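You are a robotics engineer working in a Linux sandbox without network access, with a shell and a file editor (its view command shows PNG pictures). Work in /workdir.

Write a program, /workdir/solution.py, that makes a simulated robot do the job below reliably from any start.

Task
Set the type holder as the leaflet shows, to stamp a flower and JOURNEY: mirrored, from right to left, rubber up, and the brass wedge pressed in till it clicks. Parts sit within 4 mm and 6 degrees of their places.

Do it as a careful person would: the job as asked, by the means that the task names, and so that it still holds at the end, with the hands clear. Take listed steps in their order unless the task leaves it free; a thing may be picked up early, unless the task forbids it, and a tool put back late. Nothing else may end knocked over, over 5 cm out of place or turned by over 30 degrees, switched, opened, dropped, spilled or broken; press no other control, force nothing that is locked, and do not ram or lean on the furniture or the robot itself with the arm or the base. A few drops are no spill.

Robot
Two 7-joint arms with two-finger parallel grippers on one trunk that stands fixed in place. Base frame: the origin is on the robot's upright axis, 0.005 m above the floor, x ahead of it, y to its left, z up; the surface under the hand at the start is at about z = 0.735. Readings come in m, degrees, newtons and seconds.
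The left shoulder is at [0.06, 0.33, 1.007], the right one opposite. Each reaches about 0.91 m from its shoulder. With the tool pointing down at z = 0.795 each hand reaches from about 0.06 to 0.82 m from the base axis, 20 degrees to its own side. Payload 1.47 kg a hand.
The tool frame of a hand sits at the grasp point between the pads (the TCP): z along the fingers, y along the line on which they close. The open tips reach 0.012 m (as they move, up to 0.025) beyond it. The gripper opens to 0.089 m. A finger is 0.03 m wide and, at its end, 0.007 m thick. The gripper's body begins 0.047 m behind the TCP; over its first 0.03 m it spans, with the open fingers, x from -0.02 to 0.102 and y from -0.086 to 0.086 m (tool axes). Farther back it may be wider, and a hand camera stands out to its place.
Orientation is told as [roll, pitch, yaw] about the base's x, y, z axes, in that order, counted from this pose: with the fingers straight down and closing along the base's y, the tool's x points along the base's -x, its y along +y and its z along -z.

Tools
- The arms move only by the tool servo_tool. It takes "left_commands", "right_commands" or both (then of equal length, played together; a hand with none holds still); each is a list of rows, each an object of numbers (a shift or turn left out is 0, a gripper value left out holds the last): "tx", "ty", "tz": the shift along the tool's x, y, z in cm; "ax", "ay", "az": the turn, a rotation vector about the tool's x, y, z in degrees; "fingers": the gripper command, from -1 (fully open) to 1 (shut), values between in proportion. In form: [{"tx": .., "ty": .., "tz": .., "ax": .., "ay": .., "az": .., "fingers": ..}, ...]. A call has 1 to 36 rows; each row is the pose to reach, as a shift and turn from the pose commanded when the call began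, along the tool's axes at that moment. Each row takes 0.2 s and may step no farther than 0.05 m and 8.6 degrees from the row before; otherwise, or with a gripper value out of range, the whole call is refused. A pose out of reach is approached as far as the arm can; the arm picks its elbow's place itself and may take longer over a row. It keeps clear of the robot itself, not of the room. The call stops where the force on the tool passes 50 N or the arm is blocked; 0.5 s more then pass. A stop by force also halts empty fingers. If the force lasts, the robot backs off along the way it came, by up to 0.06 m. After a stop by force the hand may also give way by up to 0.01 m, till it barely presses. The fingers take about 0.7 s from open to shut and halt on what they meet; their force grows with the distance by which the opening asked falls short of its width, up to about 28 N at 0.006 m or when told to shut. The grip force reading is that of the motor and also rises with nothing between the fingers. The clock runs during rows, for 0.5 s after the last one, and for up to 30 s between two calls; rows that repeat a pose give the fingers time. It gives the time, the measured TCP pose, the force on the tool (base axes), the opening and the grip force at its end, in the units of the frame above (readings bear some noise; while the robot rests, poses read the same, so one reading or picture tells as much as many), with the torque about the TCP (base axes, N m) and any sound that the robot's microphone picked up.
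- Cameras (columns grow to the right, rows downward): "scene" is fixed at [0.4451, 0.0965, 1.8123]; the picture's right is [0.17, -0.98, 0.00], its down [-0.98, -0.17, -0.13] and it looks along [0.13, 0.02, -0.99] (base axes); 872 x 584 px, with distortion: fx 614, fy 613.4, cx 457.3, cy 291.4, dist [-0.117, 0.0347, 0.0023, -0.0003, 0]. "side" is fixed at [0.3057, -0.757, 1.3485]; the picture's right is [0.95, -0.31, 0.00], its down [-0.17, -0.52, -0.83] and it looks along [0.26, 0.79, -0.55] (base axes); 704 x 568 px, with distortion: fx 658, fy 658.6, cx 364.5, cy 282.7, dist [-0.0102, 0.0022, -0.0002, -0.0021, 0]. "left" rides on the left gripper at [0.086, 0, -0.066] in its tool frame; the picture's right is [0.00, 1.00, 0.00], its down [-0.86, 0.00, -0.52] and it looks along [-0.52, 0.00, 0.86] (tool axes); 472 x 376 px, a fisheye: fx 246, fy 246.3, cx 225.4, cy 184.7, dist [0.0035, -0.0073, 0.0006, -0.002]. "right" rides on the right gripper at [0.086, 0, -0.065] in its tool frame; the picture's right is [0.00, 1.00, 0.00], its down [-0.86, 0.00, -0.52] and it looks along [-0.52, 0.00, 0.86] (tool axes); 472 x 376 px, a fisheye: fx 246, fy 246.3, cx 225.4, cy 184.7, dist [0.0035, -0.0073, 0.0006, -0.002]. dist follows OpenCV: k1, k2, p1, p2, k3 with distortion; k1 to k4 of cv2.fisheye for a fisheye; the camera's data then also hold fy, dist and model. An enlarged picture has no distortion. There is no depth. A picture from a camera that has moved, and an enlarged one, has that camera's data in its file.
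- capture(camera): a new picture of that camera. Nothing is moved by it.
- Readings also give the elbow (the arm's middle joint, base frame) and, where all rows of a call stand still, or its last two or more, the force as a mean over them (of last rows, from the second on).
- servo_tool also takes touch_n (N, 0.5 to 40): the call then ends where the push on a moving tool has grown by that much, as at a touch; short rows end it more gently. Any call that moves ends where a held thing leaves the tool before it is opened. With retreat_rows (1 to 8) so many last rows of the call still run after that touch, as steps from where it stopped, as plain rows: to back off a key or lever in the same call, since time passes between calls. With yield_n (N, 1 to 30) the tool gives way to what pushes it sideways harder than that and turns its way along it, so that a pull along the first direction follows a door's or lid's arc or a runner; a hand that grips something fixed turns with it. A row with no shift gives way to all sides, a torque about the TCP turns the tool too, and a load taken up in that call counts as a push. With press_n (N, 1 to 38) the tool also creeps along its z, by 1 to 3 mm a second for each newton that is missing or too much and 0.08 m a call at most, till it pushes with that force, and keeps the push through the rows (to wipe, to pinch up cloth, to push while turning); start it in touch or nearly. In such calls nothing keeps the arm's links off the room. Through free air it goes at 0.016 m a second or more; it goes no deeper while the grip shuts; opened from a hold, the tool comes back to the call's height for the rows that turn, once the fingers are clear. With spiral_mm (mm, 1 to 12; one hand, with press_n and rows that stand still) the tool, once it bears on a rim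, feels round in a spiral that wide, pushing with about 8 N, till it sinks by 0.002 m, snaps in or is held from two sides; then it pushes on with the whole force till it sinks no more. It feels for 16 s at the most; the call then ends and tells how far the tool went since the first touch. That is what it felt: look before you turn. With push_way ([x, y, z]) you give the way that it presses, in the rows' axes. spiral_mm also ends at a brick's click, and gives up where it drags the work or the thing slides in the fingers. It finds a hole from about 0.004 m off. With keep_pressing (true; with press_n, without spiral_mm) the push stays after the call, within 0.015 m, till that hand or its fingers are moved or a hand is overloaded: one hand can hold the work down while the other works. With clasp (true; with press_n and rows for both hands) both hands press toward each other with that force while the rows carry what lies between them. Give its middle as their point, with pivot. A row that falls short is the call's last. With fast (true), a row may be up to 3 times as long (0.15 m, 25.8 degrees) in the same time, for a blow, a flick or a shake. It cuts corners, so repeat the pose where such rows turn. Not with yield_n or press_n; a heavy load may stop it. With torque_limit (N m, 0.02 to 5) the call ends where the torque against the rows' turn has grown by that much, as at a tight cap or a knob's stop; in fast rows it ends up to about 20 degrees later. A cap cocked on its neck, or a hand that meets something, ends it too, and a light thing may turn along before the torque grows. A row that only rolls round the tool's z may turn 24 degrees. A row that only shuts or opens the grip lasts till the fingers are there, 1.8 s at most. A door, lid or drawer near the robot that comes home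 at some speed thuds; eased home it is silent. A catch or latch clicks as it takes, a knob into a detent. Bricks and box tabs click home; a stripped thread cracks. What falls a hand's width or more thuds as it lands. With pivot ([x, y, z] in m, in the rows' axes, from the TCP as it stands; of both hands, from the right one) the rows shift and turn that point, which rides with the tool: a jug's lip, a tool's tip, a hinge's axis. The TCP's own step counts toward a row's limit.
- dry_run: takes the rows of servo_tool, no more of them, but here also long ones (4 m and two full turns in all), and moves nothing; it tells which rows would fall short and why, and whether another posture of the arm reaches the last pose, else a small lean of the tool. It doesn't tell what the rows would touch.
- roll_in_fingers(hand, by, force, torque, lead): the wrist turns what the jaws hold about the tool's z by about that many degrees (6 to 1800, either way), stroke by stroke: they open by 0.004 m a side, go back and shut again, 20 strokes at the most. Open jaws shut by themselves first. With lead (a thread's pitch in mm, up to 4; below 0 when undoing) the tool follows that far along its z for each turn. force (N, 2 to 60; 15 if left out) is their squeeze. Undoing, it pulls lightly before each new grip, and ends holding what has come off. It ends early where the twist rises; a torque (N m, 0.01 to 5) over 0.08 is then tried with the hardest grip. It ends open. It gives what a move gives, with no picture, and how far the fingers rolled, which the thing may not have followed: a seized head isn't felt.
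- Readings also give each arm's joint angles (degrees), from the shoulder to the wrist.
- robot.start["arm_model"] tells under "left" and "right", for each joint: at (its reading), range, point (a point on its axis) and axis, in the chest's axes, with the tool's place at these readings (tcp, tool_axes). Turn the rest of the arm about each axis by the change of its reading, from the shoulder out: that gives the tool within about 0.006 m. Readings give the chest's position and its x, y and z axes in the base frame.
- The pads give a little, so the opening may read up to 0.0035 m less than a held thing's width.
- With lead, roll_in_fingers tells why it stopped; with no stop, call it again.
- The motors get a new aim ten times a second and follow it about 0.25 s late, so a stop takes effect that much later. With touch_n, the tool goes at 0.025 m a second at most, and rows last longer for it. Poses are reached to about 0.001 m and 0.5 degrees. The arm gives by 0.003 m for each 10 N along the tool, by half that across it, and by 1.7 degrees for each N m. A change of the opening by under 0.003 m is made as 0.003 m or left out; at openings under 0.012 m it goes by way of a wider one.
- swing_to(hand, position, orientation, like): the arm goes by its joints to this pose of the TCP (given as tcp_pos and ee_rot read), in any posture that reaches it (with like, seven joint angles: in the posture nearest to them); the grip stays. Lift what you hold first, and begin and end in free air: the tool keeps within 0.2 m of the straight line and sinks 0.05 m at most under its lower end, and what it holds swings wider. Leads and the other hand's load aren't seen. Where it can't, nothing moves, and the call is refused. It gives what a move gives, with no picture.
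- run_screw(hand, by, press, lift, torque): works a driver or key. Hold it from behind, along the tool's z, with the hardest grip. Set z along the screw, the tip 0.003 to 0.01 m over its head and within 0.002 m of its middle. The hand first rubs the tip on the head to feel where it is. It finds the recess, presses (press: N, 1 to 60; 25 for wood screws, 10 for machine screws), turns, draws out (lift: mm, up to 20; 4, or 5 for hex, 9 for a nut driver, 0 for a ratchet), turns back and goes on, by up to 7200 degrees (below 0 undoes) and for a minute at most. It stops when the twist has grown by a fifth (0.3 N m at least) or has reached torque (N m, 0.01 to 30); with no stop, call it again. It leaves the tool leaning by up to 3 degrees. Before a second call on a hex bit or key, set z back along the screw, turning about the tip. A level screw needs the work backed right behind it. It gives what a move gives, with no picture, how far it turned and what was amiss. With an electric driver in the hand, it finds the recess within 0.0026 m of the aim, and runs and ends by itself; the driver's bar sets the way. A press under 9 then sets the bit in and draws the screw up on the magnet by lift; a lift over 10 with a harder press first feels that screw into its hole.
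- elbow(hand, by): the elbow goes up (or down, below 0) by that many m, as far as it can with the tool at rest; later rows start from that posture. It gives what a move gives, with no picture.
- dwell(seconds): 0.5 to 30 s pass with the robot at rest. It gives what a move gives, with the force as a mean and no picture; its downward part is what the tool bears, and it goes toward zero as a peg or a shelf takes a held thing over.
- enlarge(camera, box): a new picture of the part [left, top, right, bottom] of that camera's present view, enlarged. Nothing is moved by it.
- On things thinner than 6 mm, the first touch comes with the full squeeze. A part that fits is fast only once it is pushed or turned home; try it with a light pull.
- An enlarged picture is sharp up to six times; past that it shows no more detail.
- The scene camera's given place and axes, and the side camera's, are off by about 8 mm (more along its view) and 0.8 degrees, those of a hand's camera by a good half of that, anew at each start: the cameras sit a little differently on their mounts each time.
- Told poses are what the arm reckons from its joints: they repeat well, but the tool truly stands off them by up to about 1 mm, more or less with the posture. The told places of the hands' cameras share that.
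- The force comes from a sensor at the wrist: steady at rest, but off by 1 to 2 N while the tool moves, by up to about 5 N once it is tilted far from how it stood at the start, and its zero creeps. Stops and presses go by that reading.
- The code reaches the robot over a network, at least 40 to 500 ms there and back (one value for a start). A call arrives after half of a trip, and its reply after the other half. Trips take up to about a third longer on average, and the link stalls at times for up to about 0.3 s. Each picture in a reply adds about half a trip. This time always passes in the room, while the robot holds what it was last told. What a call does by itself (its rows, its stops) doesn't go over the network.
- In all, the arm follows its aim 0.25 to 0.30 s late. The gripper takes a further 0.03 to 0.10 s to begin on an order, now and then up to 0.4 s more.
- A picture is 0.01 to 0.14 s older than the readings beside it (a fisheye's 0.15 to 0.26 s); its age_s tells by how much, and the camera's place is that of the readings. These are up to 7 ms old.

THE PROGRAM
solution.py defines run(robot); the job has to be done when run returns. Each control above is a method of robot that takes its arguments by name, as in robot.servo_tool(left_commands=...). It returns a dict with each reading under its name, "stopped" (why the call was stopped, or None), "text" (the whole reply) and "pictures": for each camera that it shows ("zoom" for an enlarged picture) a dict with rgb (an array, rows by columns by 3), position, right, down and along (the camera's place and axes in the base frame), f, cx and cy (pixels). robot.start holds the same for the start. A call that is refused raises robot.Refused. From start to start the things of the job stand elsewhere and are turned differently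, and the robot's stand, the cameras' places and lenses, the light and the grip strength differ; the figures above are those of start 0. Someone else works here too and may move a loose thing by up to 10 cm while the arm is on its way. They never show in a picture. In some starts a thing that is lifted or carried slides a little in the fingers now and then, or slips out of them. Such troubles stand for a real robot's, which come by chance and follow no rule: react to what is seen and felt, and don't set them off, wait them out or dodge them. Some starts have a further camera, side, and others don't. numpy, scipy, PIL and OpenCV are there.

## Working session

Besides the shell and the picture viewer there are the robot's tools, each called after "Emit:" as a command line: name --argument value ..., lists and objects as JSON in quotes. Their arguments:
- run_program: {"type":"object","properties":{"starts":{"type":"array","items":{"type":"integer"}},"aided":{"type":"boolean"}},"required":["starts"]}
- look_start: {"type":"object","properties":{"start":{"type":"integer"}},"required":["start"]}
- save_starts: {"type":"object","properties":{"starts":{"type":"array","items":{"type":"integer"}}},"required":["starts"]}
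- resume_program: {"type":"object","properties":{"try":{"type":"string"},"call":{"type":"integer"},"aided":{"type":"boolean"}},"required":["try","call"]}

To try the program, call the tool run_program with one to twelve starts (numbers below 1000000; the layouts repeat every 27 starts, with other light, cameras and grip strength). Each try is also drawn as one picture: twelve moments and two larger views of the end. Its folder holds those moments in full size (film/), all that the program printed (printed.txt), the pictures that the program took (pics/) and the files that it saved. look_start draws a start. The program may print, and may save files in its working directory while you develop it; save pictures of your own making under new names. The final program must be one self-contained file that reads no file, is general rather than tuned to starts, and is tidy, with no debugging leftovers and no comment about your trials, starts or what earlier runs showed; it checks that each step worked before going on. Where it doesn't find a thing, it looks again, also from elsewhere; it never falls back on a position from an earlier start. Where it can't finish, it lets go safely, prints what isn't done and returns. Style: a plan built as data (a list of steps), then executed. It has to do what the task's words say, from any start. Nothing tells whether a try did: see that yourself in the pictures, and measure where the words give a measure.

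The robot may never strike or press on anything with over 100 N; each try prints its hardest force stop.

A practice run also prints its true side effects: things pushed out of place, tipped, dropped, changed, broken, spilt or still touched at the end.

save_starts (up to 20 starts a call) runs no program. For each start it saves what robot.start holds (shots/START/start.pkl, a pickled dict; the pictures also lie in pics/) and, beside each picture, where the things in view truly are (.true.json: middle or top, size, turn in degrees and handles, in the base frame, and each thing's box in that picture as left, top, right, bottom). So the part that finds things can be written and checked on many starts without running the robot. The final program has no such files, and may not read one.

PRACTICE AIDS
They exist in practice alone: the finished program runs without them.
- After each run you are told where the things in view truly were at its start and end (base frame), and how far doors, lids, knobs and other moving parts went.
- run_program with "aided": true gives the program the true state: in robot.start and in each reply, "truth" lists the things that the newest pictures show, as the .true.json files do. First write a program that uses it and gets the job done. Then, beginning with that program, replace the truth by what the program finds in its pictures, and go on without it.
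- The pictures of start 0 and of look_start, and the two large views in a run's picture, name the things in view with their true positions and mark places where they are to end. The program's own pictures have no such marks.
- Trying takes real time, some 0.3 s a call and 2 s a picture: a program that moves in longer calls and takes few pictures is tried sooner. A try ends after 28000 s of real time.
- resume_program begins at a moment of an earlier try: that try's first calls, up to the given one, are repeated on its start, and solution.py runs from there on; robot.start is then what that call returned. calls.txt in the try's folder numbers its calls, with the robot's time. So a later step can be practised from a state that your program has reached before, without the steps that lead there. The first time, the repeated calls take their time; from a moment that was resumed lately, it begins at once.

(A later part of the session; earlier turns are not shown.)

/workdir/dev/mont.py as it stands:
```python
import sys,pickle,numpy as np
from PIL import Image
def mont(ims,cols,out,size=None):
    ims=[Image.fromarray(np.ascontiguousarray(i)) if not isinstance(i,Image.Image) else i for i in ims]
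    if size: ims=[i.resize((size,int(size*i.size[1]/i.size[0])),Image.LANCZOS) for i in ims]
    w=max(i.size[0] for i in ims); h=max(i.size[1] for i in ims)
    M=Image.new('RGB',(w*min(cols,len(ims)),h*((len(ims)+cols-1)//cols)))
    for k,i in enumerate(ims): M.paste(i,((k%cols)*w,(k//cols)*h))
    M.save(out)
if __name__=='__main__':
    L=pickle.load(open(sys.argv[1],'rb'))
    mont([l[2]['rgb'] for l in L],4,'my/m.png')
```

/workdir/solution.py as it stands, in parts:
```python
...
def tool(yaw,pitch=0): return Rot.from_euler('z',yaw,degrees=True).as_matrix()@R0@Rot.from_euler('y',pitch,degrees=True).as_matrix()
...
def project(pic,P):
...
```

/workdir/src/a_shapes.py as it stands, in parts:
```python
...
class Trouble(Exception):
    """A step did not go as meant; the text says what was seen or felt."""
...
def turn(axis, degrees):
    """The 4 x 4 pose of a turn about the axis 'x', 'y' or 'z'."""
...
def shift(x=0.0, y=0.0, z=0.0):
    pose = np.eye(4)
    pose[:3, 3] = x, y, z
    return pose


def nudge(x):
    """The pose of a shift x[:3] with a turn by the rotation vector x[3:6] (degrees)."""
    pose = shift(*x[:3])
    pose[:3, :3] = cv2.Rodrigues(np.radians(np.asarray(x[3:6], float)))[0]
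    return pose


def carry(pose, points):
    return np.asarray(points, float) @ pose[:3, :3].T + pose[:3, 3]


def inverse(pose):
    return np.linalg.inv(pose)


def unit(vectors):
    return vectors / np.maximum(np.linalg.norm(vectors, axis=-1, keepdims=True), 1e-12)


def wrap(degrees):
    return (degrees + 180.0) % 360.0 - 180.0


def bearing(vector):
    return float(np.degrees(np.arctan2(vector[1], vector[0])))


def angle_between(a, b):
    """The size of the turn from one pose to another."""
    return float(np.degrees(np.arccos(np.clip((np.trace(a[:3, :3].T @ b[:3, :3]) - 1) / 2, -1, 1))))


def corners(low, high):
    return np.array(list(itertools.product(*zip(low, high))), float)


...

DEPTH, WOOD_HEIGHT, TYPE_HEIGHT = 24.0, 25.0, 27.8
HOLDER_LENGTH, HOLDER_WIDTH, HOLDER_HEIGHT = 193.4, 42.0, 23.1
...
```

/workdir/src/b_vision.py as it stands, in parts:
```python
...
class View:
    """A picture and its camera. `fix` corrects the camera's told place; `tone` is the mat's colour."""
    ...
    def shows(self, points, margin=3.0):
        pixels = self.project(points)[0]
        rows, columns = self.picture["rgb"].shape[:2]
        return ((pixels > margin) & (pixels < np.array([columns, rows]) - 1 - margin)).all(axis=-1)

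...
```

View /workdir/start0/pics/000_scene.png

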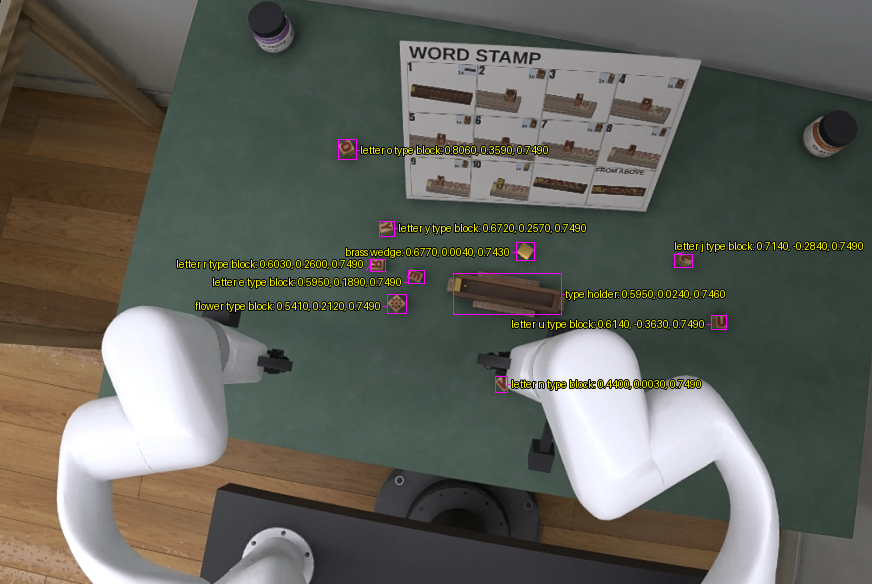

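```bash
cd /workdir && sed -i 's/DEPTH, WOOD_HEIGHT, TYPE_HEIGHT = 24.0, 25.0, 27.8/DEPTH, WOOD_HEIGHT, TYPE_HEIGHT = 24.0, 26.0, 27.8/' src/a_shapes.py && python3 - <<'E'
import sys; sys.path.insert(0,'dev')
import pickle, numpy as np
from mont import mont
L=pickle.load(open('runs/007_start19/log.pkl','rb'))
print([l[0] for l in L])
mont([l[2]['rgb'] for l in L][:12],4,'my/m.png',440)
s=pickle.load(open('shots/0/start.pkl','rb'))
print(s.keys())
print(s['arm_model'])
print(s['text'])
E
cat shots/0/pics/*scene*.true.json | head -c 3000
```

```text
['up 0', 'up 1', 'up 2', '+x 0', '+x 1', '+x 2', '-x 0', '-x 1', '-x 2', '+y 0', '+y 1', '+y 2', '-y 0', '-y 1', '-y 2', '+x2 0', '+x2 1', '+x2 2', '-x2 0', '-x2 1', '-x2 2', '+y2 0', '+y2 1', '+y2 2', '-y2 0', '-y2 1', '-y2 2', 'elbow', 'elbow']
dict_keys(['stopped', 'text', 'time_s', 'left_tcp_pos', 'left_ee_rot', 'left_force', 'left_moment', 'left_finger_gap', 'left_grasp_force', 'left_joint angles', 'left_elbow', 'right_tcp_pos', 'right_ee_rot', 'right_force', 'right_moment', 'right_finger_gap', 'right_grasp_force', 'right_joint angles', 'right_elbow', 'chest position', 'chest axes', 'pictures', 'arm_model'])
{'left': {'at': [-42.33, -28.05, 29.34, 130.39, 13.79, 74.95, 160.38], 'range': [[-175.0, 175.0], [-116.0, 118.0], [-175.0, 175.0], [-3.0, 181.0], [-175.0, 175.0], [-95.0, 178.0], [-175.0, 175.0]], 'point': [[0.06, 0.33, 0.0], [0.06, 0.33, 0.0], [-0.0419, 0.2372, 0.2586], [0.0053, 0.2454, 0.2801], [0.3415, 0.3454, 0.2638], [0.3415, 0.3454, 0.2638], [0.4131, 0.3709, 0.1668]], 'axis': [[0.0, 0.0, -1.0], [-0.6733, 0.7393, 0.0], [0.3477, 0.3166, -0.8825], [-0.2672, 0.9357, 0.2304], [-0.9098, -0.3238, 0.2597], [-0.3352, 0.9421, 0.0003], [0.0001, -0.0003, 1.0]], 'slides': [False, False, False, False, False, False, False], 'tcp':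 [0.4131, 0.371, 0.017], 'tool_axes': [[-1.0, 0.0007, 0.0001], [0.0007, 1.0, 0.0003], [-0.0001, 0.0003, -1.0]]}, 'right': {'at': [24.6, 6.38, 14.31, 92.54, -1.64, 81.29, -140.89], 'range': [[-175.0, 175.0], [-116.0, 118.0], [-175.0, 175.0], [-3.0, 181.0], [-175.0, 175.0], [-95.0, 178.0], [-175.0, 175.0]], 'point': [[0.06, -0.33, 0.0], [0.06, -0.33, 0.0], [0.0896, -0.3165, 0.2912], [0.1301, -0.2836, 0.2855], [0.4034, -0.0645, 0.3102], [0.4034, -0.0645, 0.3102], [0.4625, -0.0167, 0.2132]], 'axis': [[0.0, 0.0, 1.0], [-0.4164, 0.9092, 0.0], [0.101, 0.0462, 0.9938], [-0.6268, 0.7787, 0.0274], [0.7674, 0.623, -0.1515], [-0.6304, 0.7763, -0.0009], [0.0006, -0.0007, -1.0]], 'slides': [False, False, False, False, False, False, False], 'tcp': [0.4626, -0.0167, 0.0634], 'tool_axes': [[-1.0, 0.0006, -0.0006], [0.0006, 1.0, -0.0007], [0.0006, -0.0007, -1.0]]}}
time_s: 0.0
left_tcp_pos: [0.4132, 0.371, 1.024]
left_ee_rot: [0.0, 0.0, 0.0]
left_force: [0.0, 0.0, 0.0]
left_moment: [0.0, 0.0, 0.0]
left_finger_gap: 0.0889
left_grasp_force: 0.0
left_joint angles: [-42.3, -28.1, 29.3, 130.4, 13.8, 74.9, 160.4]
left_elbow: [0.005, 0.245, 1.2869]
right_tcp_pos: [0.4628, -0.0168, 1.0704]
right_ee_rot: [0.0, 0.0, 0.0]
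right_force: [0.0, 0.0, 0.0]
right_moment: [0.0, 0.0, 0.0]
right_finger_gap: 0.0889
right_grasp_force: 0.1
right_joint angles: [24.6, 6.4, 14.3, 92.5, -1.6, 81.3, -140.9]
right_elbow: [0.1301, -0.2839, 1.293]
chest position: [-0.0002, 0.0, 1.0071]
chest axes: [[1.0, -0.0002, 0.0], [0.0002, 1.0, 0.0], [0.0, 0.0, 1.0]]
{"time_s": 0.0, "things": [{"name": "flower type block", "centre": [0.541, 0.212, 0.749], "size": [0.023, 0.023, 0.027], "yaw": 144.0, "tilt": 0, "foot_top_z": [0.735, 0.762], "box": [387, 294, 406, 313]}, {"name": "letter j type block", "centre": [0.714, -0.284, 0.749], "size": [0.014, 0.023, 0.027], "yaw": 168.0, "tilt": 0, "foot_top_z": [0.735, 0.762], "box": [674, 254, 692, 267]}, {"name": "letter o type block", "centre": [0.806, 0.359, 0.749], "size": [0.022, 0.023, 0.027], "yaw": 40.0, "tilt": 0, "foot_top_z": [0.735, 0.762], "box": [338, 139, 356, 159]}, {"name": "letter u type block", "centre": [0.614, -0.363, 0.749], "size": [0.019, 0.023, 0.027], "yaw": -81.0, "tilt": 0, "foot_top_z": [0.735, 0.762], "box": [711, 315, 726, 329]}, {"name": "letter r type block", "centre": [0.603, 0.26, 0.749], "size": [0.018, 0.023, 0.027], "yaw": -172.0, "tilt": 0, "foot_top_z": [0.735, 0.762], "box": [370, 259, 385, 271]}, {"name": "letter n type block", "centre": [0.44, 0.003, 0.749], "size": [0.02, 0.023, 0.027], "yaw": 143.0, "tilt": 0, "foot_top_z": [0.735, 0.762], "box": [495, 376, 507, 392]}, {"name": "letter e type block", "centre": [0.595, 0.189, 0.749], "size": [0.015, 0.023, 0.027], "yaw": -11.0, "tilt": 0, "foot_top_z": [0.735, 0.762], "box": [408, 270, 424, 283]}, {"name": "letter y type block", "centre": [0.672, 0.257, 0.749], "size": [0.017, 0.023, 0.027], "yaw": -154.0, "tilt": 0, "foot_top_z": [0.735, 0.762], "box": [379, 221, 394, 236]}, {"name":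 "brass wedge", "centre": [0.677, 0.004, 0.743], "size": [0.015, 0.023, 0.022], "yaw": -26.0, "tilt": 90, "foot_top_z": [0.735, 0.75], "box": [516, 242, 534, 260]}, {"name": "type holder", "centre": [0.595, 0.024, 0.746], "size": [0.187, 0.041, 0.022], "yaw": -89.0, "tilt": 0, "foot_top_z": [0.735, 0.757], "box": [453, 273, 561, 314]}]}
```

View /workdir/my/m.png

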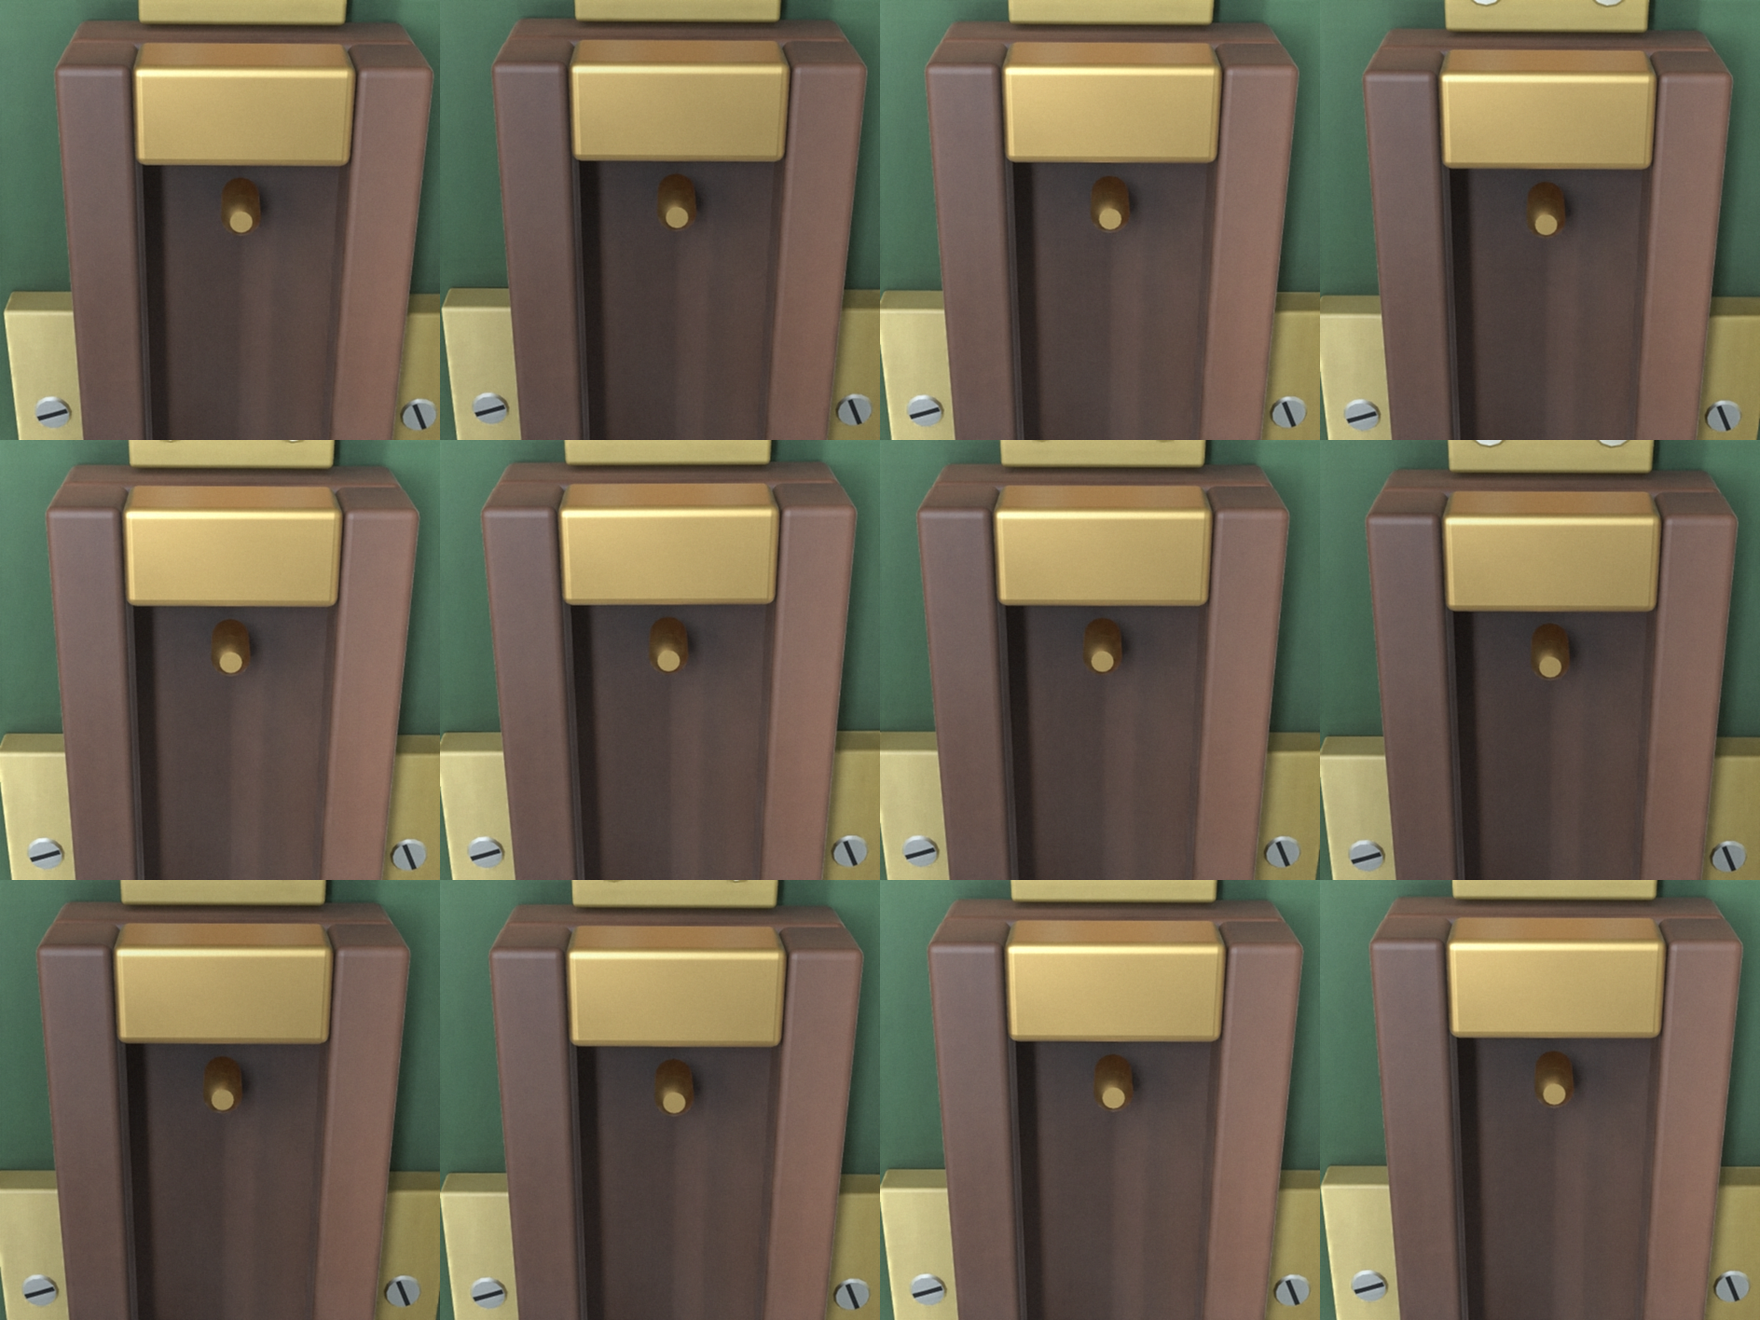

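```bash
cd /workdir && python3 - <<'E'
import sys; sys.path.insert(0,'dev')
import pickle, numpy as np
from mont import mont
for r in ('003_start0','006_start19'):
    L=pickle.load(open(f'runs/{r}/log.pkl','rb'))
    print([(i,l[0],l[1]) for i,l in enumerate(L)])
L=pickle.load(open('runs/006_start19/log.pkl','rb'))
mont([l[2]['rgb'] for l in L][-8:],4,'my/m.png',440)
E
```

```text
[(0, 'holder', 'right'), (1, 'holder', 'right'), (2, 'fingers', 'right'), (3, 'holder', 'right'), (4, 'wedge', 'right'), (5, 'wedge', 'right'), (6, 'wedge', 'right'), (7, 'n', 'right'), (8, 'n', 'right'), (9, 'n', 'right'), (10, 'n', 'right')]
[(0, 'letter o type block obl', 'right'), (1, 'letter o type block obl', 'right'), (2, 'letter o type block obl', 'right'), (3, 'letter o type block obl', 'right'), (4, 'letter o type block top', 'right'), (5, 'letter o type block top', 'right'), (6, 'brass wedge obl', 'right'), (7, 'brass wedge obl', 'right'), (8, 'brass wedge obl', 'right'), (9, 'brass wedge obl', 'right'), (10, 'brass wedge top', 'right'), (11, 'brass wedge top', 'right'), (12, 'gripper', 'left'), (13, 'gripper', 'left')]
```

View /workdir/my/m.png

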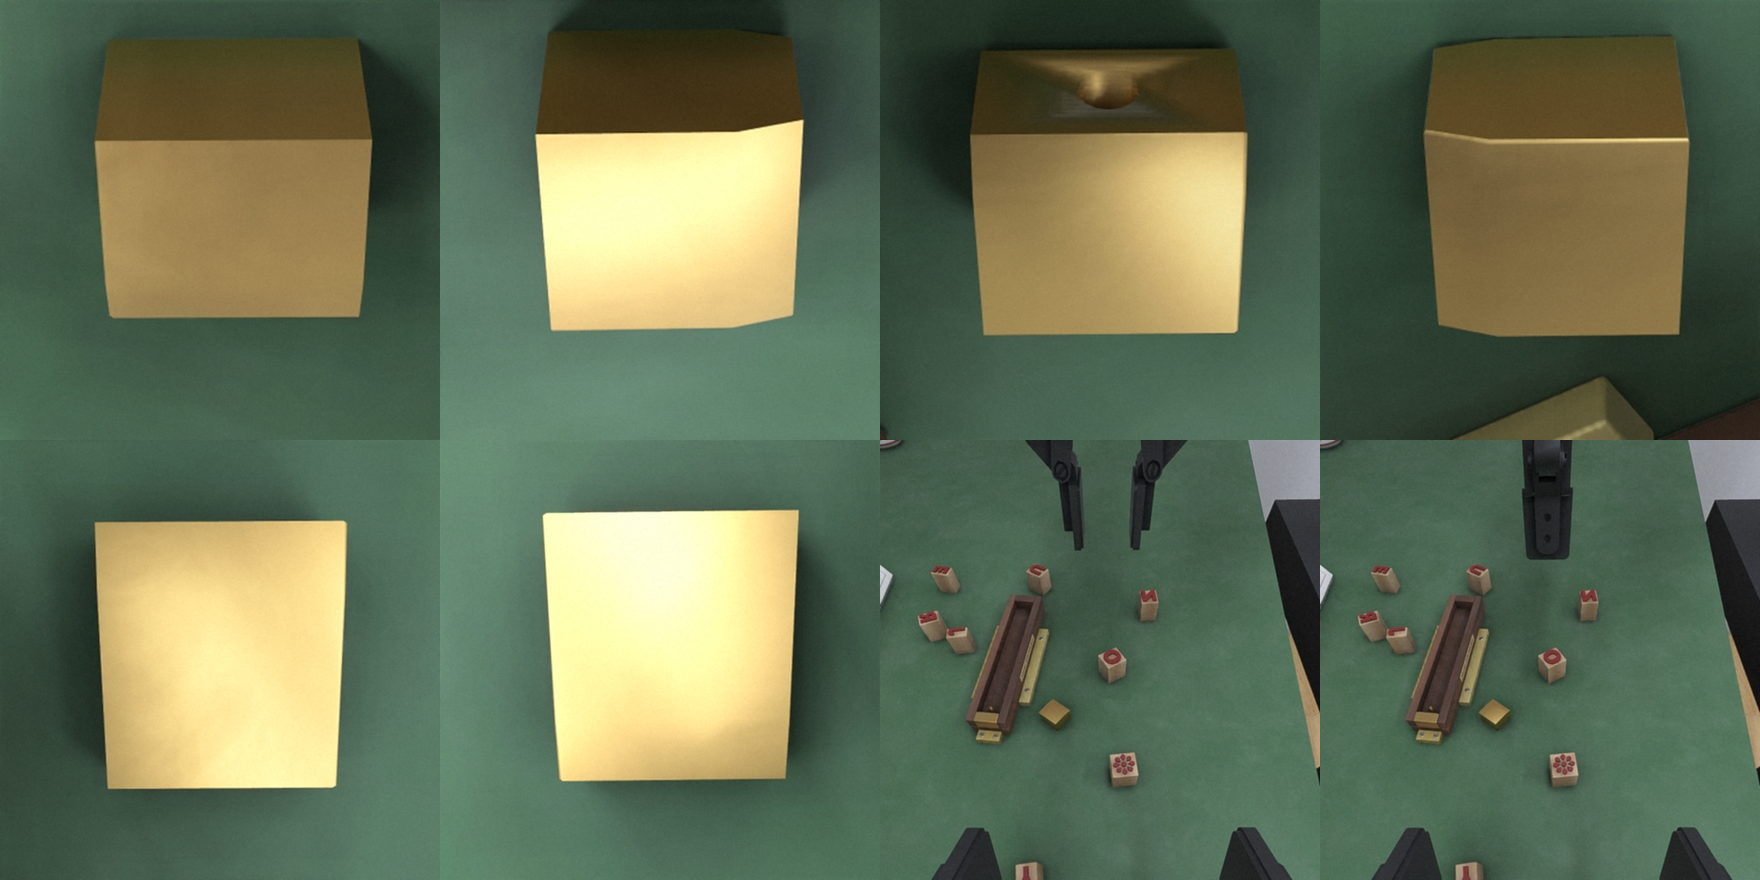

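```bash
cd /workdir && cat > src/d_arm.py <<'E'
# ------------------------------------------------------------------------------------------------
# The arms
# ------------------------------------------------------------------------------------------------

DOWN = np.diag([-1.0, 1.0, -1.0, 1.0])
WIDE_OPEN = 0.089
WRIST_BEHIND, WRIST_ASIDE, WRIST_REACH = 0.247, 0.076, 0.640


def tool_pose(position, heading, pitch=0.0):
    """The tool pointing down with its camera's side towards `heading`, then pitched camera-up."""
    return shift(*position) @ turn("z", heading + 180) @ DOWN @ turn("y", pitch)


def heading_of(tool):
    return bearing(tool[:3, 1]) + 90


def tip_length(opening):
    """How far the fingertips reach beyond the TCP."""
    return float(np.interp(opening, np.array([0, 11, 22, 33, 44, 67, 89]) * MM,
                           np.array([24.0, 24.8, 25.0, 24.4, 23.5, 19.0, 11.9]) * MM))


class Link:
    """The robot's controls and its latest readings."""

    def __init__(self, robot):
        self.robot, self.readings = robot, robot.start

    def call(self, control, **arguments):
        try:
            reply = getattr(self.robot, control)(**arguments)
        except self.robot.Refused as refusal:
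            raise Trouble(f"{control} was refused: {refusal}") from refusal
        if "left_tcp_pos" in reply:
            self.readings = reply
        return reply

    def zoom(self, camera, whole, points):
        """The enlarged part of the camera's whole view that holds the points."""
        rows, columns = whole.picture["rgb"].shape[:2]
        pixels = whole.project(points)[0]
        size = np.clip(pixels.max(axis=0) - pixels.min(axis=0), columns / 6, [columns, rows])
        low = np.clip((pixels.max(axis=0) + pixels.min(axis=0) - size) / 2, 0, [columns, rows] - size)
        box = [int(value) for value in (*low, *(low + size))]
        return View(self.call("enlarge", camera=camera, box=box)["pictures"]["zoom"], whole.fix, whole.tone)


class Arm:
    def __init__(self, link, hand):
        self.link, self.hand, self.side = link, hand, 1 if hand == "left" else -1
        start = link.robot.start
        self.shoulder = np.add(start["chest position"], start["arm_model"][hand]["point"][0])
        self.camera = View(start["pictures"][hand], np.eye(4), None)
        self.mount = inverse(self.pose) @ self.camera.told
        self.calibrated = False

    def reading(self, name):
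        return np.array(self.link.readings[f"{self.hand}_{name}"], float)

    @property
    def pose(self):
        pose = shift(*self.reading("tcp_pos"))
        pose[:3, :3] = Rotation.from_euler("xyz", self.reading("ee_rot"), degrees=True).as_matrix()
        return pose @ DOWN

    @property
    def opening(self):
        return float(self.reading("finger_gap"))

    def outward(self, tool):
        """The bearing from the shoulder to the wrist."""
        return bearing(carry(tool, [0, 0, -WRIST_BEHIND]) - self.shoulder)

    def twist(self, tool):
        """The wrist's roll: zero with the camera's side outward; it cannot pass 180 degrees."""
        return wrap(heading_of(tool) - self.outward(tool))

    def stretch(self, tool):
        """How far the wrist is from the shoulder."""
        way = carry(tool, [0, 0, -WRIST_BEHIND]) - self.shoulder
        return float(np.linalg.norm(way - WRIST_ASIDE * unit(way - tool[:3, 2] * (way @ tool[:3, 2]))))

    def reaches(self, *tools):
        return all(0.22 < self.stretch(tool) < WRIST_REACH and abs(self.twist(tool)) < 155 for tool in tools)

    def waypoints(self, targets, stride):
        """Poses on straight lines through the targets, turning the way round that the wrist allows."""
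        poses, start = [], self.pose
        roll = self.side * self.reading("joint angles")[6]
        twist = roll + wrap(self.twist(start) - roll)
        for end in targets:
            swing = self.twist(end) - twist + wrap(self.outward(end) - self.outward(start))
            if angle_between(start, end) < 20:
                swing = wrap(swing)
            tilt = Rotation.from_matrix((inverse(start) @ turn("z", -swing) @ end)[:3, :3]).as_rotvec(degrees=True)
            way = end[:3, 3] - start[:3, 3]
            count = max(1, int(np.ceil(max(np.linalg.norm(way) / stride, np.hypot(swing, np.linalg.norm(tilt)) / 7.5))))
            for share in np.arange(1, count + 1) / count:
                pose = turn("z", share * swing) @ start @ nudge([0, 0, 0, *(share * tilt)])
                pose[:3, 3] = start[:3, 3] + share * way
                poses.append(pose)
            start, twist = end, self.twist(end)
        return poses

    def move(self, *targets, stride=0.04, opening=None, **stops):
        """Move through the targets. Returns the last reply; a stop ends the move."""
        poses = self.waypoints(targets, stride)
        grip = {} if opening is None else {"fingers": float(np.clip(1 - 2 * opening / WIDE_OPEN, -1, 1))}
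        for first in range(0, len(poses), 20):
            rows = []
            for pose in poses[first:first + 20]:
                step = inverse(self.pose) @ pose
                values = [*(100 * step[:3, 3]), *Rotation.from_matrix(step[:3, :3]).as_rotvec(degrees=True)]
                rows.append(dict(zip(("tx", "ty", "tz", "ax", "ay", "az"), map(float, values)), **grip))
            reply = self.link.call("servo_tool", **{f"{self.hand}_commands": rows}, **stops)
            if reply["stopped"]:
                break
        return reply

    def go(self, *targets, **options):
        """A move through free air, which has to arrive."""
        reply = self.move(*targets, **options)
        miss = np.linalg.norm(self.pose[:3, 3] - targets[-1][:3, 3])
        if miss > 0.012 or angle_between(self.pose, targets[-1]) > 4:
            raise Trouble(f"the {self.hand} hand fell {miss / MM:.0f} mm short ({reply['stopped']})")

    def grip(self, opening):
        self.move(self.pose, opening=opening)

    def look(self, points):
        """A close picture of the points, once the arm has come to rest."""
        self.link.call("dwell", seconds=0.5)
        self.camera.told = self.pose @ self.mount
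        return self.link.zoom(self.hand, self.camera, points)


E
cat > dev/build.py <<'E'
"""build.py [devfile]: concatenate src/ into solution.py; with a dev file, append the recorder and that file."""
import sys,glob
text=''.join(open(f).read() for f in sorted(glob.glob('/workdir/src/*.py'))).rstrip('\n')+'\n'
if len(sys.argv)>1:
    text+='\n\n'+''.join(open(f).read()+'\n' for f in sys.argv[1:] if f!='rec')+open('/workdir/dev/rec.py').read()
open('/workdir/solution.py','w').write(text)
E
cat > dev/rec.py <<'E'
import pickle as _pickle, time as _time, traceback as _tb
class _Rec:
    def __init__(s,robot): s._r=robot; s.start=robot.start; s.Refused=robot.Refused; s.log=[('start',{},robot.start)]
    def __getattr__(s,name):
        def f(**k):
            try: r=getattr(s._r,name)(**k)
            except s._r.Refused as e:
                s.log.append((name,k,{'refused':str(e)})); raise
            s.log.append((name,k,r)); return r
        return f
    def note(s,*a): s.log.append(('note',{},a))
_run=run
def run(robot):
    r=_Rec(robot); t=_time.time()
    try: _run(r)
    except Exception: print(_tb.format_exc())
    finally:
        _pickle.dump(r.log,open('calls.pkl','wb')); print('calls',len(r.log),'real',round(_time.time()-t),'cpu',round(_time.process_time()))
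E
cat > dev/lib.py <<'E'
import sys,glob,pickle,json,time
sys.path.insert(0,'/workdir/dev')
from mont import mont
exec(compile(''.join(open(f).read() for f in sorted(glob.glob('/workdir/src/*.py'))),'all_src','exec'))
np.set_printoptions(precision=4,suppress=True,linewidth=160)
def truth(n):
    T=json.load(open(glob.glob(f'/workdir/shots/{n%27}/pics/*scene*.true.json')[0]))['things']
    for f in glob.glob(f'/workdir/shots/{n%27}/pics/*.true.json'):
        T+=[t for t in json.load(open(f))['things'] if t['name'] not in [u['name'] for u in T]]
    def key(n): return 'flower' if 'flower' in n else 'wedge' if 'wedge' in n else n[7].upper() if n.startswith('letter') else 'holder' if 'holder' in n else n
    return {key(t['name']):t for t in T}
def draw(view,shape,groups,k=1,im=None,colour=(0,255,255)):
    im=cv2.resize(view.picture['rgb'],None,fx=k,fy=k) if im is None else im
    for e in groups:
        if len(e.points):
            for u in view.project(carry(shape,e.points+e.outward*e.radius))[0]: cv2.circle(im,tuple(int(a) for a in (u+0.5)*k),1,colour,-1)
    return im
E
python3 - <<'E'
exec(open('/workdir/dev/lib.py').read())
for n in range(20):
    s=pickle.load(open(f'shots/{n}/start.pkl','rb')); p=s['pictures']['scene']
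    print(n,np.round(p['position'],2),np.round(p['along'],2),p['rgb'].shape,round(p['f']),s['left_tcp_pos'],s['right_tcp_pos'],s['left_ee_rot'],s['right_ee_rot'],s['left_joint angles'][6],s['right_joint angles'][6],s['chest position'], list(truth(n).keys())[10:])
E
```

```text
0 [0.45 0.1  1.81] [ 0.13  0.02 -0.99] (584, 872, 3) 614 [0.4132, 0.371, 1.024] [0.4628, -0.0168, 1.0704] [0.0, 0.0, 0.0] [0.0, 0.0, 0.0] 160.4 -140.9 [-0.0002, 0.0, 1.0071] []
1 [0.02 0.04 2.03] [ 0.32 -0.14 -0.94] (584, 872, 3) 728 [0.4309, 0.1691, 1.039] [0.597, -0.2758, 0.9879] [0.0, 0.1, 0.1] [-0.1, 0.1, -0.2] -150.4 -153.8 [-0.0, 0.0002, 1.007] ['holder']
2 [ 0.64 -0.08  1.76] [-0.1   0.05 -0.99] (584, 872, 3) 553 [0.3974, 0.2379, 1.0649] [0.4482, -0.1177, 1.036] [0.1, 0.0, 0.0] [-0.1, -0.1, -0.1] -154.0 -150.1 [-0.0, -0.0, 1.0072] []
3 [0.16 0.22 2.02] [ 0.31 -0.24 -0.92] (584, 872, 3) 728 [0.4457, 0.1237, 1.0268] [0.4993, -0.306, 1.0167] [0.1, 0.0, 0.0] [-0.2, 0.0, 0.0] -150.0 -150.4 [-0.0, -0.0, 1.0071] ['leaflet']
4 [0.37 0.01 1.7 ] [ 0.23 -0.02 -0.97] (584, 872, 3) 728 [0.3729, 0.1195, 1.081] [0.4115, -0.2118, 1.0206] [0.0, 0.0, 0.0] [0.0, 0.0, 0.0] -143.5 -145.4 [0.0, 0.0001, 1.0069] []
5 [ 0.34 -0.22  1.8 ] [ 0.29  0.16 -0.94] (584, 872, 3) 728 [0.4179, 0.1995, 1.0801] [0.3414, -0.6149, 1.0004] [0.3, 0.0, -0.1] [0.0, 0.0, 0.0] -143.8 135.8 [0.0001, -0.0002, 1.0069] []
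6 [0.36 0.01 1.77] [ 0.14 -0.05 -0.99] (584, 872, 3) 528 [0.4703, 0.2524, 0.9952] [0.4387, -0.148, 1.0389] [-0.1, 0.0, -0.1] [0.0, 0.0, 0.0] -140.5 -146.8 [-0.0, -0.0001, 1.0069] []
7 [ 0.59 -0.25  1.75] [-0.1   0.12 -0.99] (584, 872, 3) 591 [0.4198, 0.1952, 1.0818] [0.4397, -0.146, 0.9945] [0.1, 0.1, 0.1] [0.0, 0.0, 0.0] -138.7 -147.0 [-0.0002, -0.0, 1.0068] ['leaflet']
8 [0.4  0.01 1.76] [ 0.15 -0.17 -0.97] (584, 872, 3) 646 [0.5206, 0.0849, 1.0187] [0.4379, -0.3366, 1.0229] [0.0, 0.0, 0.0] [0.0, 0.0, 0.1] -149.0 -145.2 [0.0, -0.0, 1.007] []
9 [ 0.21 -0.12  1.68] [ 0.35  0.11 -0.93] (584, 872, 3) 642 [0.4451, 0.1267, 1.0548] [0.4412, -0.2655, 1.0132] [0.0, 0.0, 0.1] [0.0, 0.0, 0.0] -148.8 -138.6 [0.0001, 0.0, 1.0069] []
10 [0.32 0.08 1.65] [ 0.25 -0.16 -0.96] (584, 872, 3) 595 [0.4309, 0.1692, 1.0213] [0.4647, -0.1839, 1.0582] [0.0, 0.0, 0.1] [0.0, 0.0, 0.1] -150.4 -140.1 [0.0, 0.0001, 1.007] ['leaflet']
11 [ 0.27 -0.08  1.66] [ 0.33  0.02 -0.95] (584, 872, 3) 728 [0.374, 0.1174, 1.0701] [0.4631, -0.2158, 0.9713] [0.0, 0.0, 0.0] [0.0, 0.0, -0.1] -141.4 -138.1 [-0.0002, -0.0001, 1.0069] []
12 [ 0.84 -0.12  2.04] [-0.28  0.09 -0.96] (584, 872, 3) 728 [0.5168, 0.2217, 0.9782] [0.4473, -0.119, 1.037] [0.0, 0.0, 0.0] [0.0, 0.0, 0.0] -166.6 -149.9 [-0.0002, 0.0001, 1.007] ['leaflet']
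13 [0.59 0.04 1.77] [ 0.01 -0.04 -1.  ] (584, 872, 3) 540 [0.4339, 0.1614, 1.0453] [0.4222, -0.1893, 1.0597] [-0.1, -0.1, 0.2] [0.0, 0.0, 0.0] -150.3 -146.2 [-0.0, 0.0, 1.007] []
14 [ 0.41 -0.2   1.71] [ 0.26  0.2  -0.95] (584, 872, 3) 668 [0.4175, 0.1993, 1.079] [0.4152, -0.2041, 1.03] [0.0, 0.0, 0.0] [0.0, 0.0, 0.0] -149.6 -145.6 [0.0001, 0.0001, 1.0071] []
15 [ 0.39 -0.15  1.74] [ 0.21  0.03 -0.98] (584, 872, 3) 713 [0.4418, 0.1383, 0.993] [0.4592, -0.29, 0.9977] [0.0, 0.0, 0.0] [0.0, 0.0, 0.0] -151.9 -142.4 [-0.0001, 0.0, 1.0069] []
16 [ 0.19 -0.36  2.09] [ 0.27  0.21 -0.94] (584, 872, 3) 728 [0.4309, 0.1691, 1.0303] [0.4456, -0.2517, 1.0087] [0.0, 0.0, 0.1] [0.0, 0.0, 0.0] -150.4 -137.8 [-0.0001, 0.0, 1.007] []
17 [ 0.28 -0.04  1.74] [ 0.28  0.06 -0.96] (584, 872, 3) 728 [0.3689, 0.1319, 1.0754] [0.4354, -0.1574, 1.0439] [0.0, 0.0, 0.0] [-0.2, 0.0, 0.0] -144.0 -146.7 [-0.0, -0.0001, 1.0071] []
18 [ 0.57 -0.03  1.72] [-0.07 -0.   -1.  ] (584, 872, 3) 545 [0.4176, 0.2002, 1.0231] [0.4421, -0.1363, 1.0365] [-0.1, 0.0, 0.0] [0.0, 0.0, 0.0] -142.9 -147.1 [-0.0, 0.0, 1.007] []
19 [ 0.32 -0.05  1.7 ] [ 0.17 -0.03 -0.99] (584, 872, 3) 565 [0.4951, 0.0953, 0.9821] [0.4395, -0.3034, 0.9907] [0.0, 0.0, 0.0] [0.0, 0.0, 0.0] -150.7 -145.8 [-0.0001, 0.0001, 1.0071] ['leaflet']
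```

```bash
cd /workdir && cat > dev/x1.py <<'E'
def key(n): return 'flower' if 'flower' in n else 'wedge' if 'wedge' in n else n[7].upper() if n.startswith('letter') else 'holder' if 'holder' in n else n
def run(robot):
    link=Link(robot); arms=[Arm(link,h) for h in ('right','left')]
    def park(a): a.go(tool_pose([0.26,0.5*a.side,0.95],50*a.side),opening=0.089)
    for a in arms:
        park(a); print(a.hand,a.reading('joint angles'),a.reading('elbow'))
    r=link.call('capture',camera='scene'); T={key(t['name']):t for t in r['truth']}
    robot.note('truth',T)
    whole=View(r['pictures']['scene'],np.eye(4),(0,0))
    H=T['holder']; hp=shift(*H['centre'])@turn('z',H['yaw']); box=carry(hp,corners([-.11,-.03,-.012],[.11,.03,.012]))
    link.zoom('scene',whole,box)
    views=[]
    for k in PARTS:
        if k not in T: print('missing',k); continue
        pts=np.array(T[k]['centre'])+corners([-.04,-.04,0],[.04,.04,0])
        if not any(v.shows(pts).all() for v in views): views.append(link.zoom('scene',whole,pts))
    for a in arms:
        robot.note('calib',a.hand)
        out=bearing(hp[:3,3]-a.shoulder)
        for tw,pitch,d in ((-130,0,.12),(-75,25,.12),(0,0,.14),(0,35,.11),(75,25,.12),(130,0,.12)):
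            tool=tool_pose(hp[:3,3],out+tw,pitch)@shift(z=-d); n=0
            while a.stretch(tool)>0.62: tool=shift(*(-0.01*turn('z',out)[:3,0]))@tool; n+=1
            a.go(tool); a.look(box)
            print(a.hand,tw,pitch,n,round(a.twist(tool)),a.reading('joint angles'),np.round((a.pose-tool)[:3,3]*1e3,1))
        park(a)
E
python3 dev/build.py dev/x1.py
```

```text
(no output)
```

Emit:
run_program --starts '[1,5]' --aided true

```text
start 1: the program ran to its end; ended at 16 s after 5 calls; force stops 0; side effects: none; picture: runs/008_start1/film.png
truly, at the start (base frame, m): flower type block middle [0.472, 0.02, 0.755], turned -125.0 degrees; letter j type block middle [0.597, -0.345, 0.755], turned -49.0 degrees; letter o type block middle [0.584, -0.266, 0.755], turned -107.0 degrees; letter u type block middle [0.571, -0.544, 0.755], turned -94.0 degrees; letter r type block middle [0.472, 0.093, 0.755], turned 4.0 degrees; letter n type block middle [0.467, -0.197, 0.755], turned 1.0 degrees; letter e type block middle [0.444, -0.109, 0.755], turned -37.0 degrees; letter y type block middle [0.378, -0.1, 0.755], turned -10.0 degrees; brass wedge middle [0.674, 0.076, 0.749], turned 177.0 degrees; leaflet middle [0.801, -0.194, 0.88], turned -87.0 degrees; type holder middle [0.537, -0.132, 0.753], turned -91.0 degrees
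truly, at the end (base frame, m): flower type block middle [0.472, 0.02, 0.755], turned -125.0 degrees; letter j type block middle [0.597, -0.345, 0.755], turned -49.0 degrees; letter o type block middle [0.584, -0.266, 0.755], turned -107.0 degrees; letter u type block middle [0.571, -0.544, 0.755], turned -94.0 degrees; letter r type block middle [0.472, 0.093, 0.755], turned 4.0 degrees; letter n type block middle [0.467, -0.197, 0.755], turned 1.0 degrees; letter e type block middle [0.444, -0.109, 0.755], turned -37.0 degrees; letter y type block middle [0.378, -0.1, 0.755], turned -10.0 degrees; brass wedge middle [0.674, 0.076, 0.749], turned 177.0 degrees
right [-159.1   65.8  133.7  151.7  -41.2   86.4   51.1] [-0.162 -0.456  1.16 ]
left [-25.7 -43.6 -12.9 155.2  -9.4  67.9  18.3] [-0.0938  0.269   1.2542]
Traceback (most recent call last):
  File "solution.py", line 609, in run
    try: _run(r)
         ~~~~^^^
  File "solution.py", line 578, in run
    H=T['holder']; hp=shift(*H['centre'])@turn('z',H['yaw']); box=carry(hp,corners([-.11,-.03,-.012],[.11,.03,.012]))
      ~^^^^^^^^^^
KeyError: 'holder'

calls 7 real 7 cpu 0

start 5: the program ran to its end; ended at 12 s after 4 calls; force stops 0; side effects: none; picture: runs/008_start5/film.png
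truly, at the start (base frame, m): flower type block middle [0.719, -0.021, 0.748], turned 83.0 degrees; letter j type block middle [0.724, -0.242, 0.748], turned -65.0 degrees; letter o type block middle [0.566, 0.109, 0.748], turned 158.0 degrees; letter u type block middle [0.578, -0.319, 0.748], turned -145.0 degrees; letter r type block middle [0.674, -0.148, 0.748], turned 61.0 degrees; letter n type block middle [0.736, -0.453, 0.748], turned 23.0 degrees; letter e type block middle [0.727, -0.15, 0.748], turned -127.0 degrees; letter y type block middle [0.533, 0.004, 0.748], turned -98.0 degrees; brass wedge middle [0.562, 0.162, 0.741], turned -158.0 degrees
truly, at the end (base frame, m): flower type block middle [0.719, -0.021, 0.748], turned 83.0 degrees; letter j type block middle [0.724, -0.242, 0.748], turned -65.0 degrees; letter o type block middle [0.566, 0.109, 0.748], turned 158.0 degrees; letter u type block middle [0.578, -0.319, 0.748], turned -145.0 degrees; letter r type block middle [0.674, -0.148, 0.748], turned 61.0 degrees; letter n type block middle [0.736, -0.453, 0.748], turned 23.0 degrees; letter e type block middle [0.727, -0.15, 0.748], turned -127.0 degrees; letter y type block middle [0.533, 0.004, 0.748], turned -98.0 degrees; brass wedge middle [0.562, 0.162, 0.741], turned -158.0 degrees
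right [-18.  -45.3 -19.5 155.  -14.5  69.   22.9] [-0.1102 -0.293   1.2479]
left [-14.8 -45.8 -22.  154.9 -16.6  69.3  25.2] [-0.1149  0.304   1.2459]
Traceback (most recent call last):
  File "solution.py", line 609, in run
    try: _run(r)
         ~~~~^^^
  File "solution.py", line 578, in run
    H=T['holder']; hp=shift(*H['centre'])@turn('z',H['yaw']); box=carry(hp,corners([-.11,-.03,-.012],[.11,.03,.012]))
      ~^^^^^^^^^^
KeyError: 'holder'

calls 6 real 5 cpu 0
```

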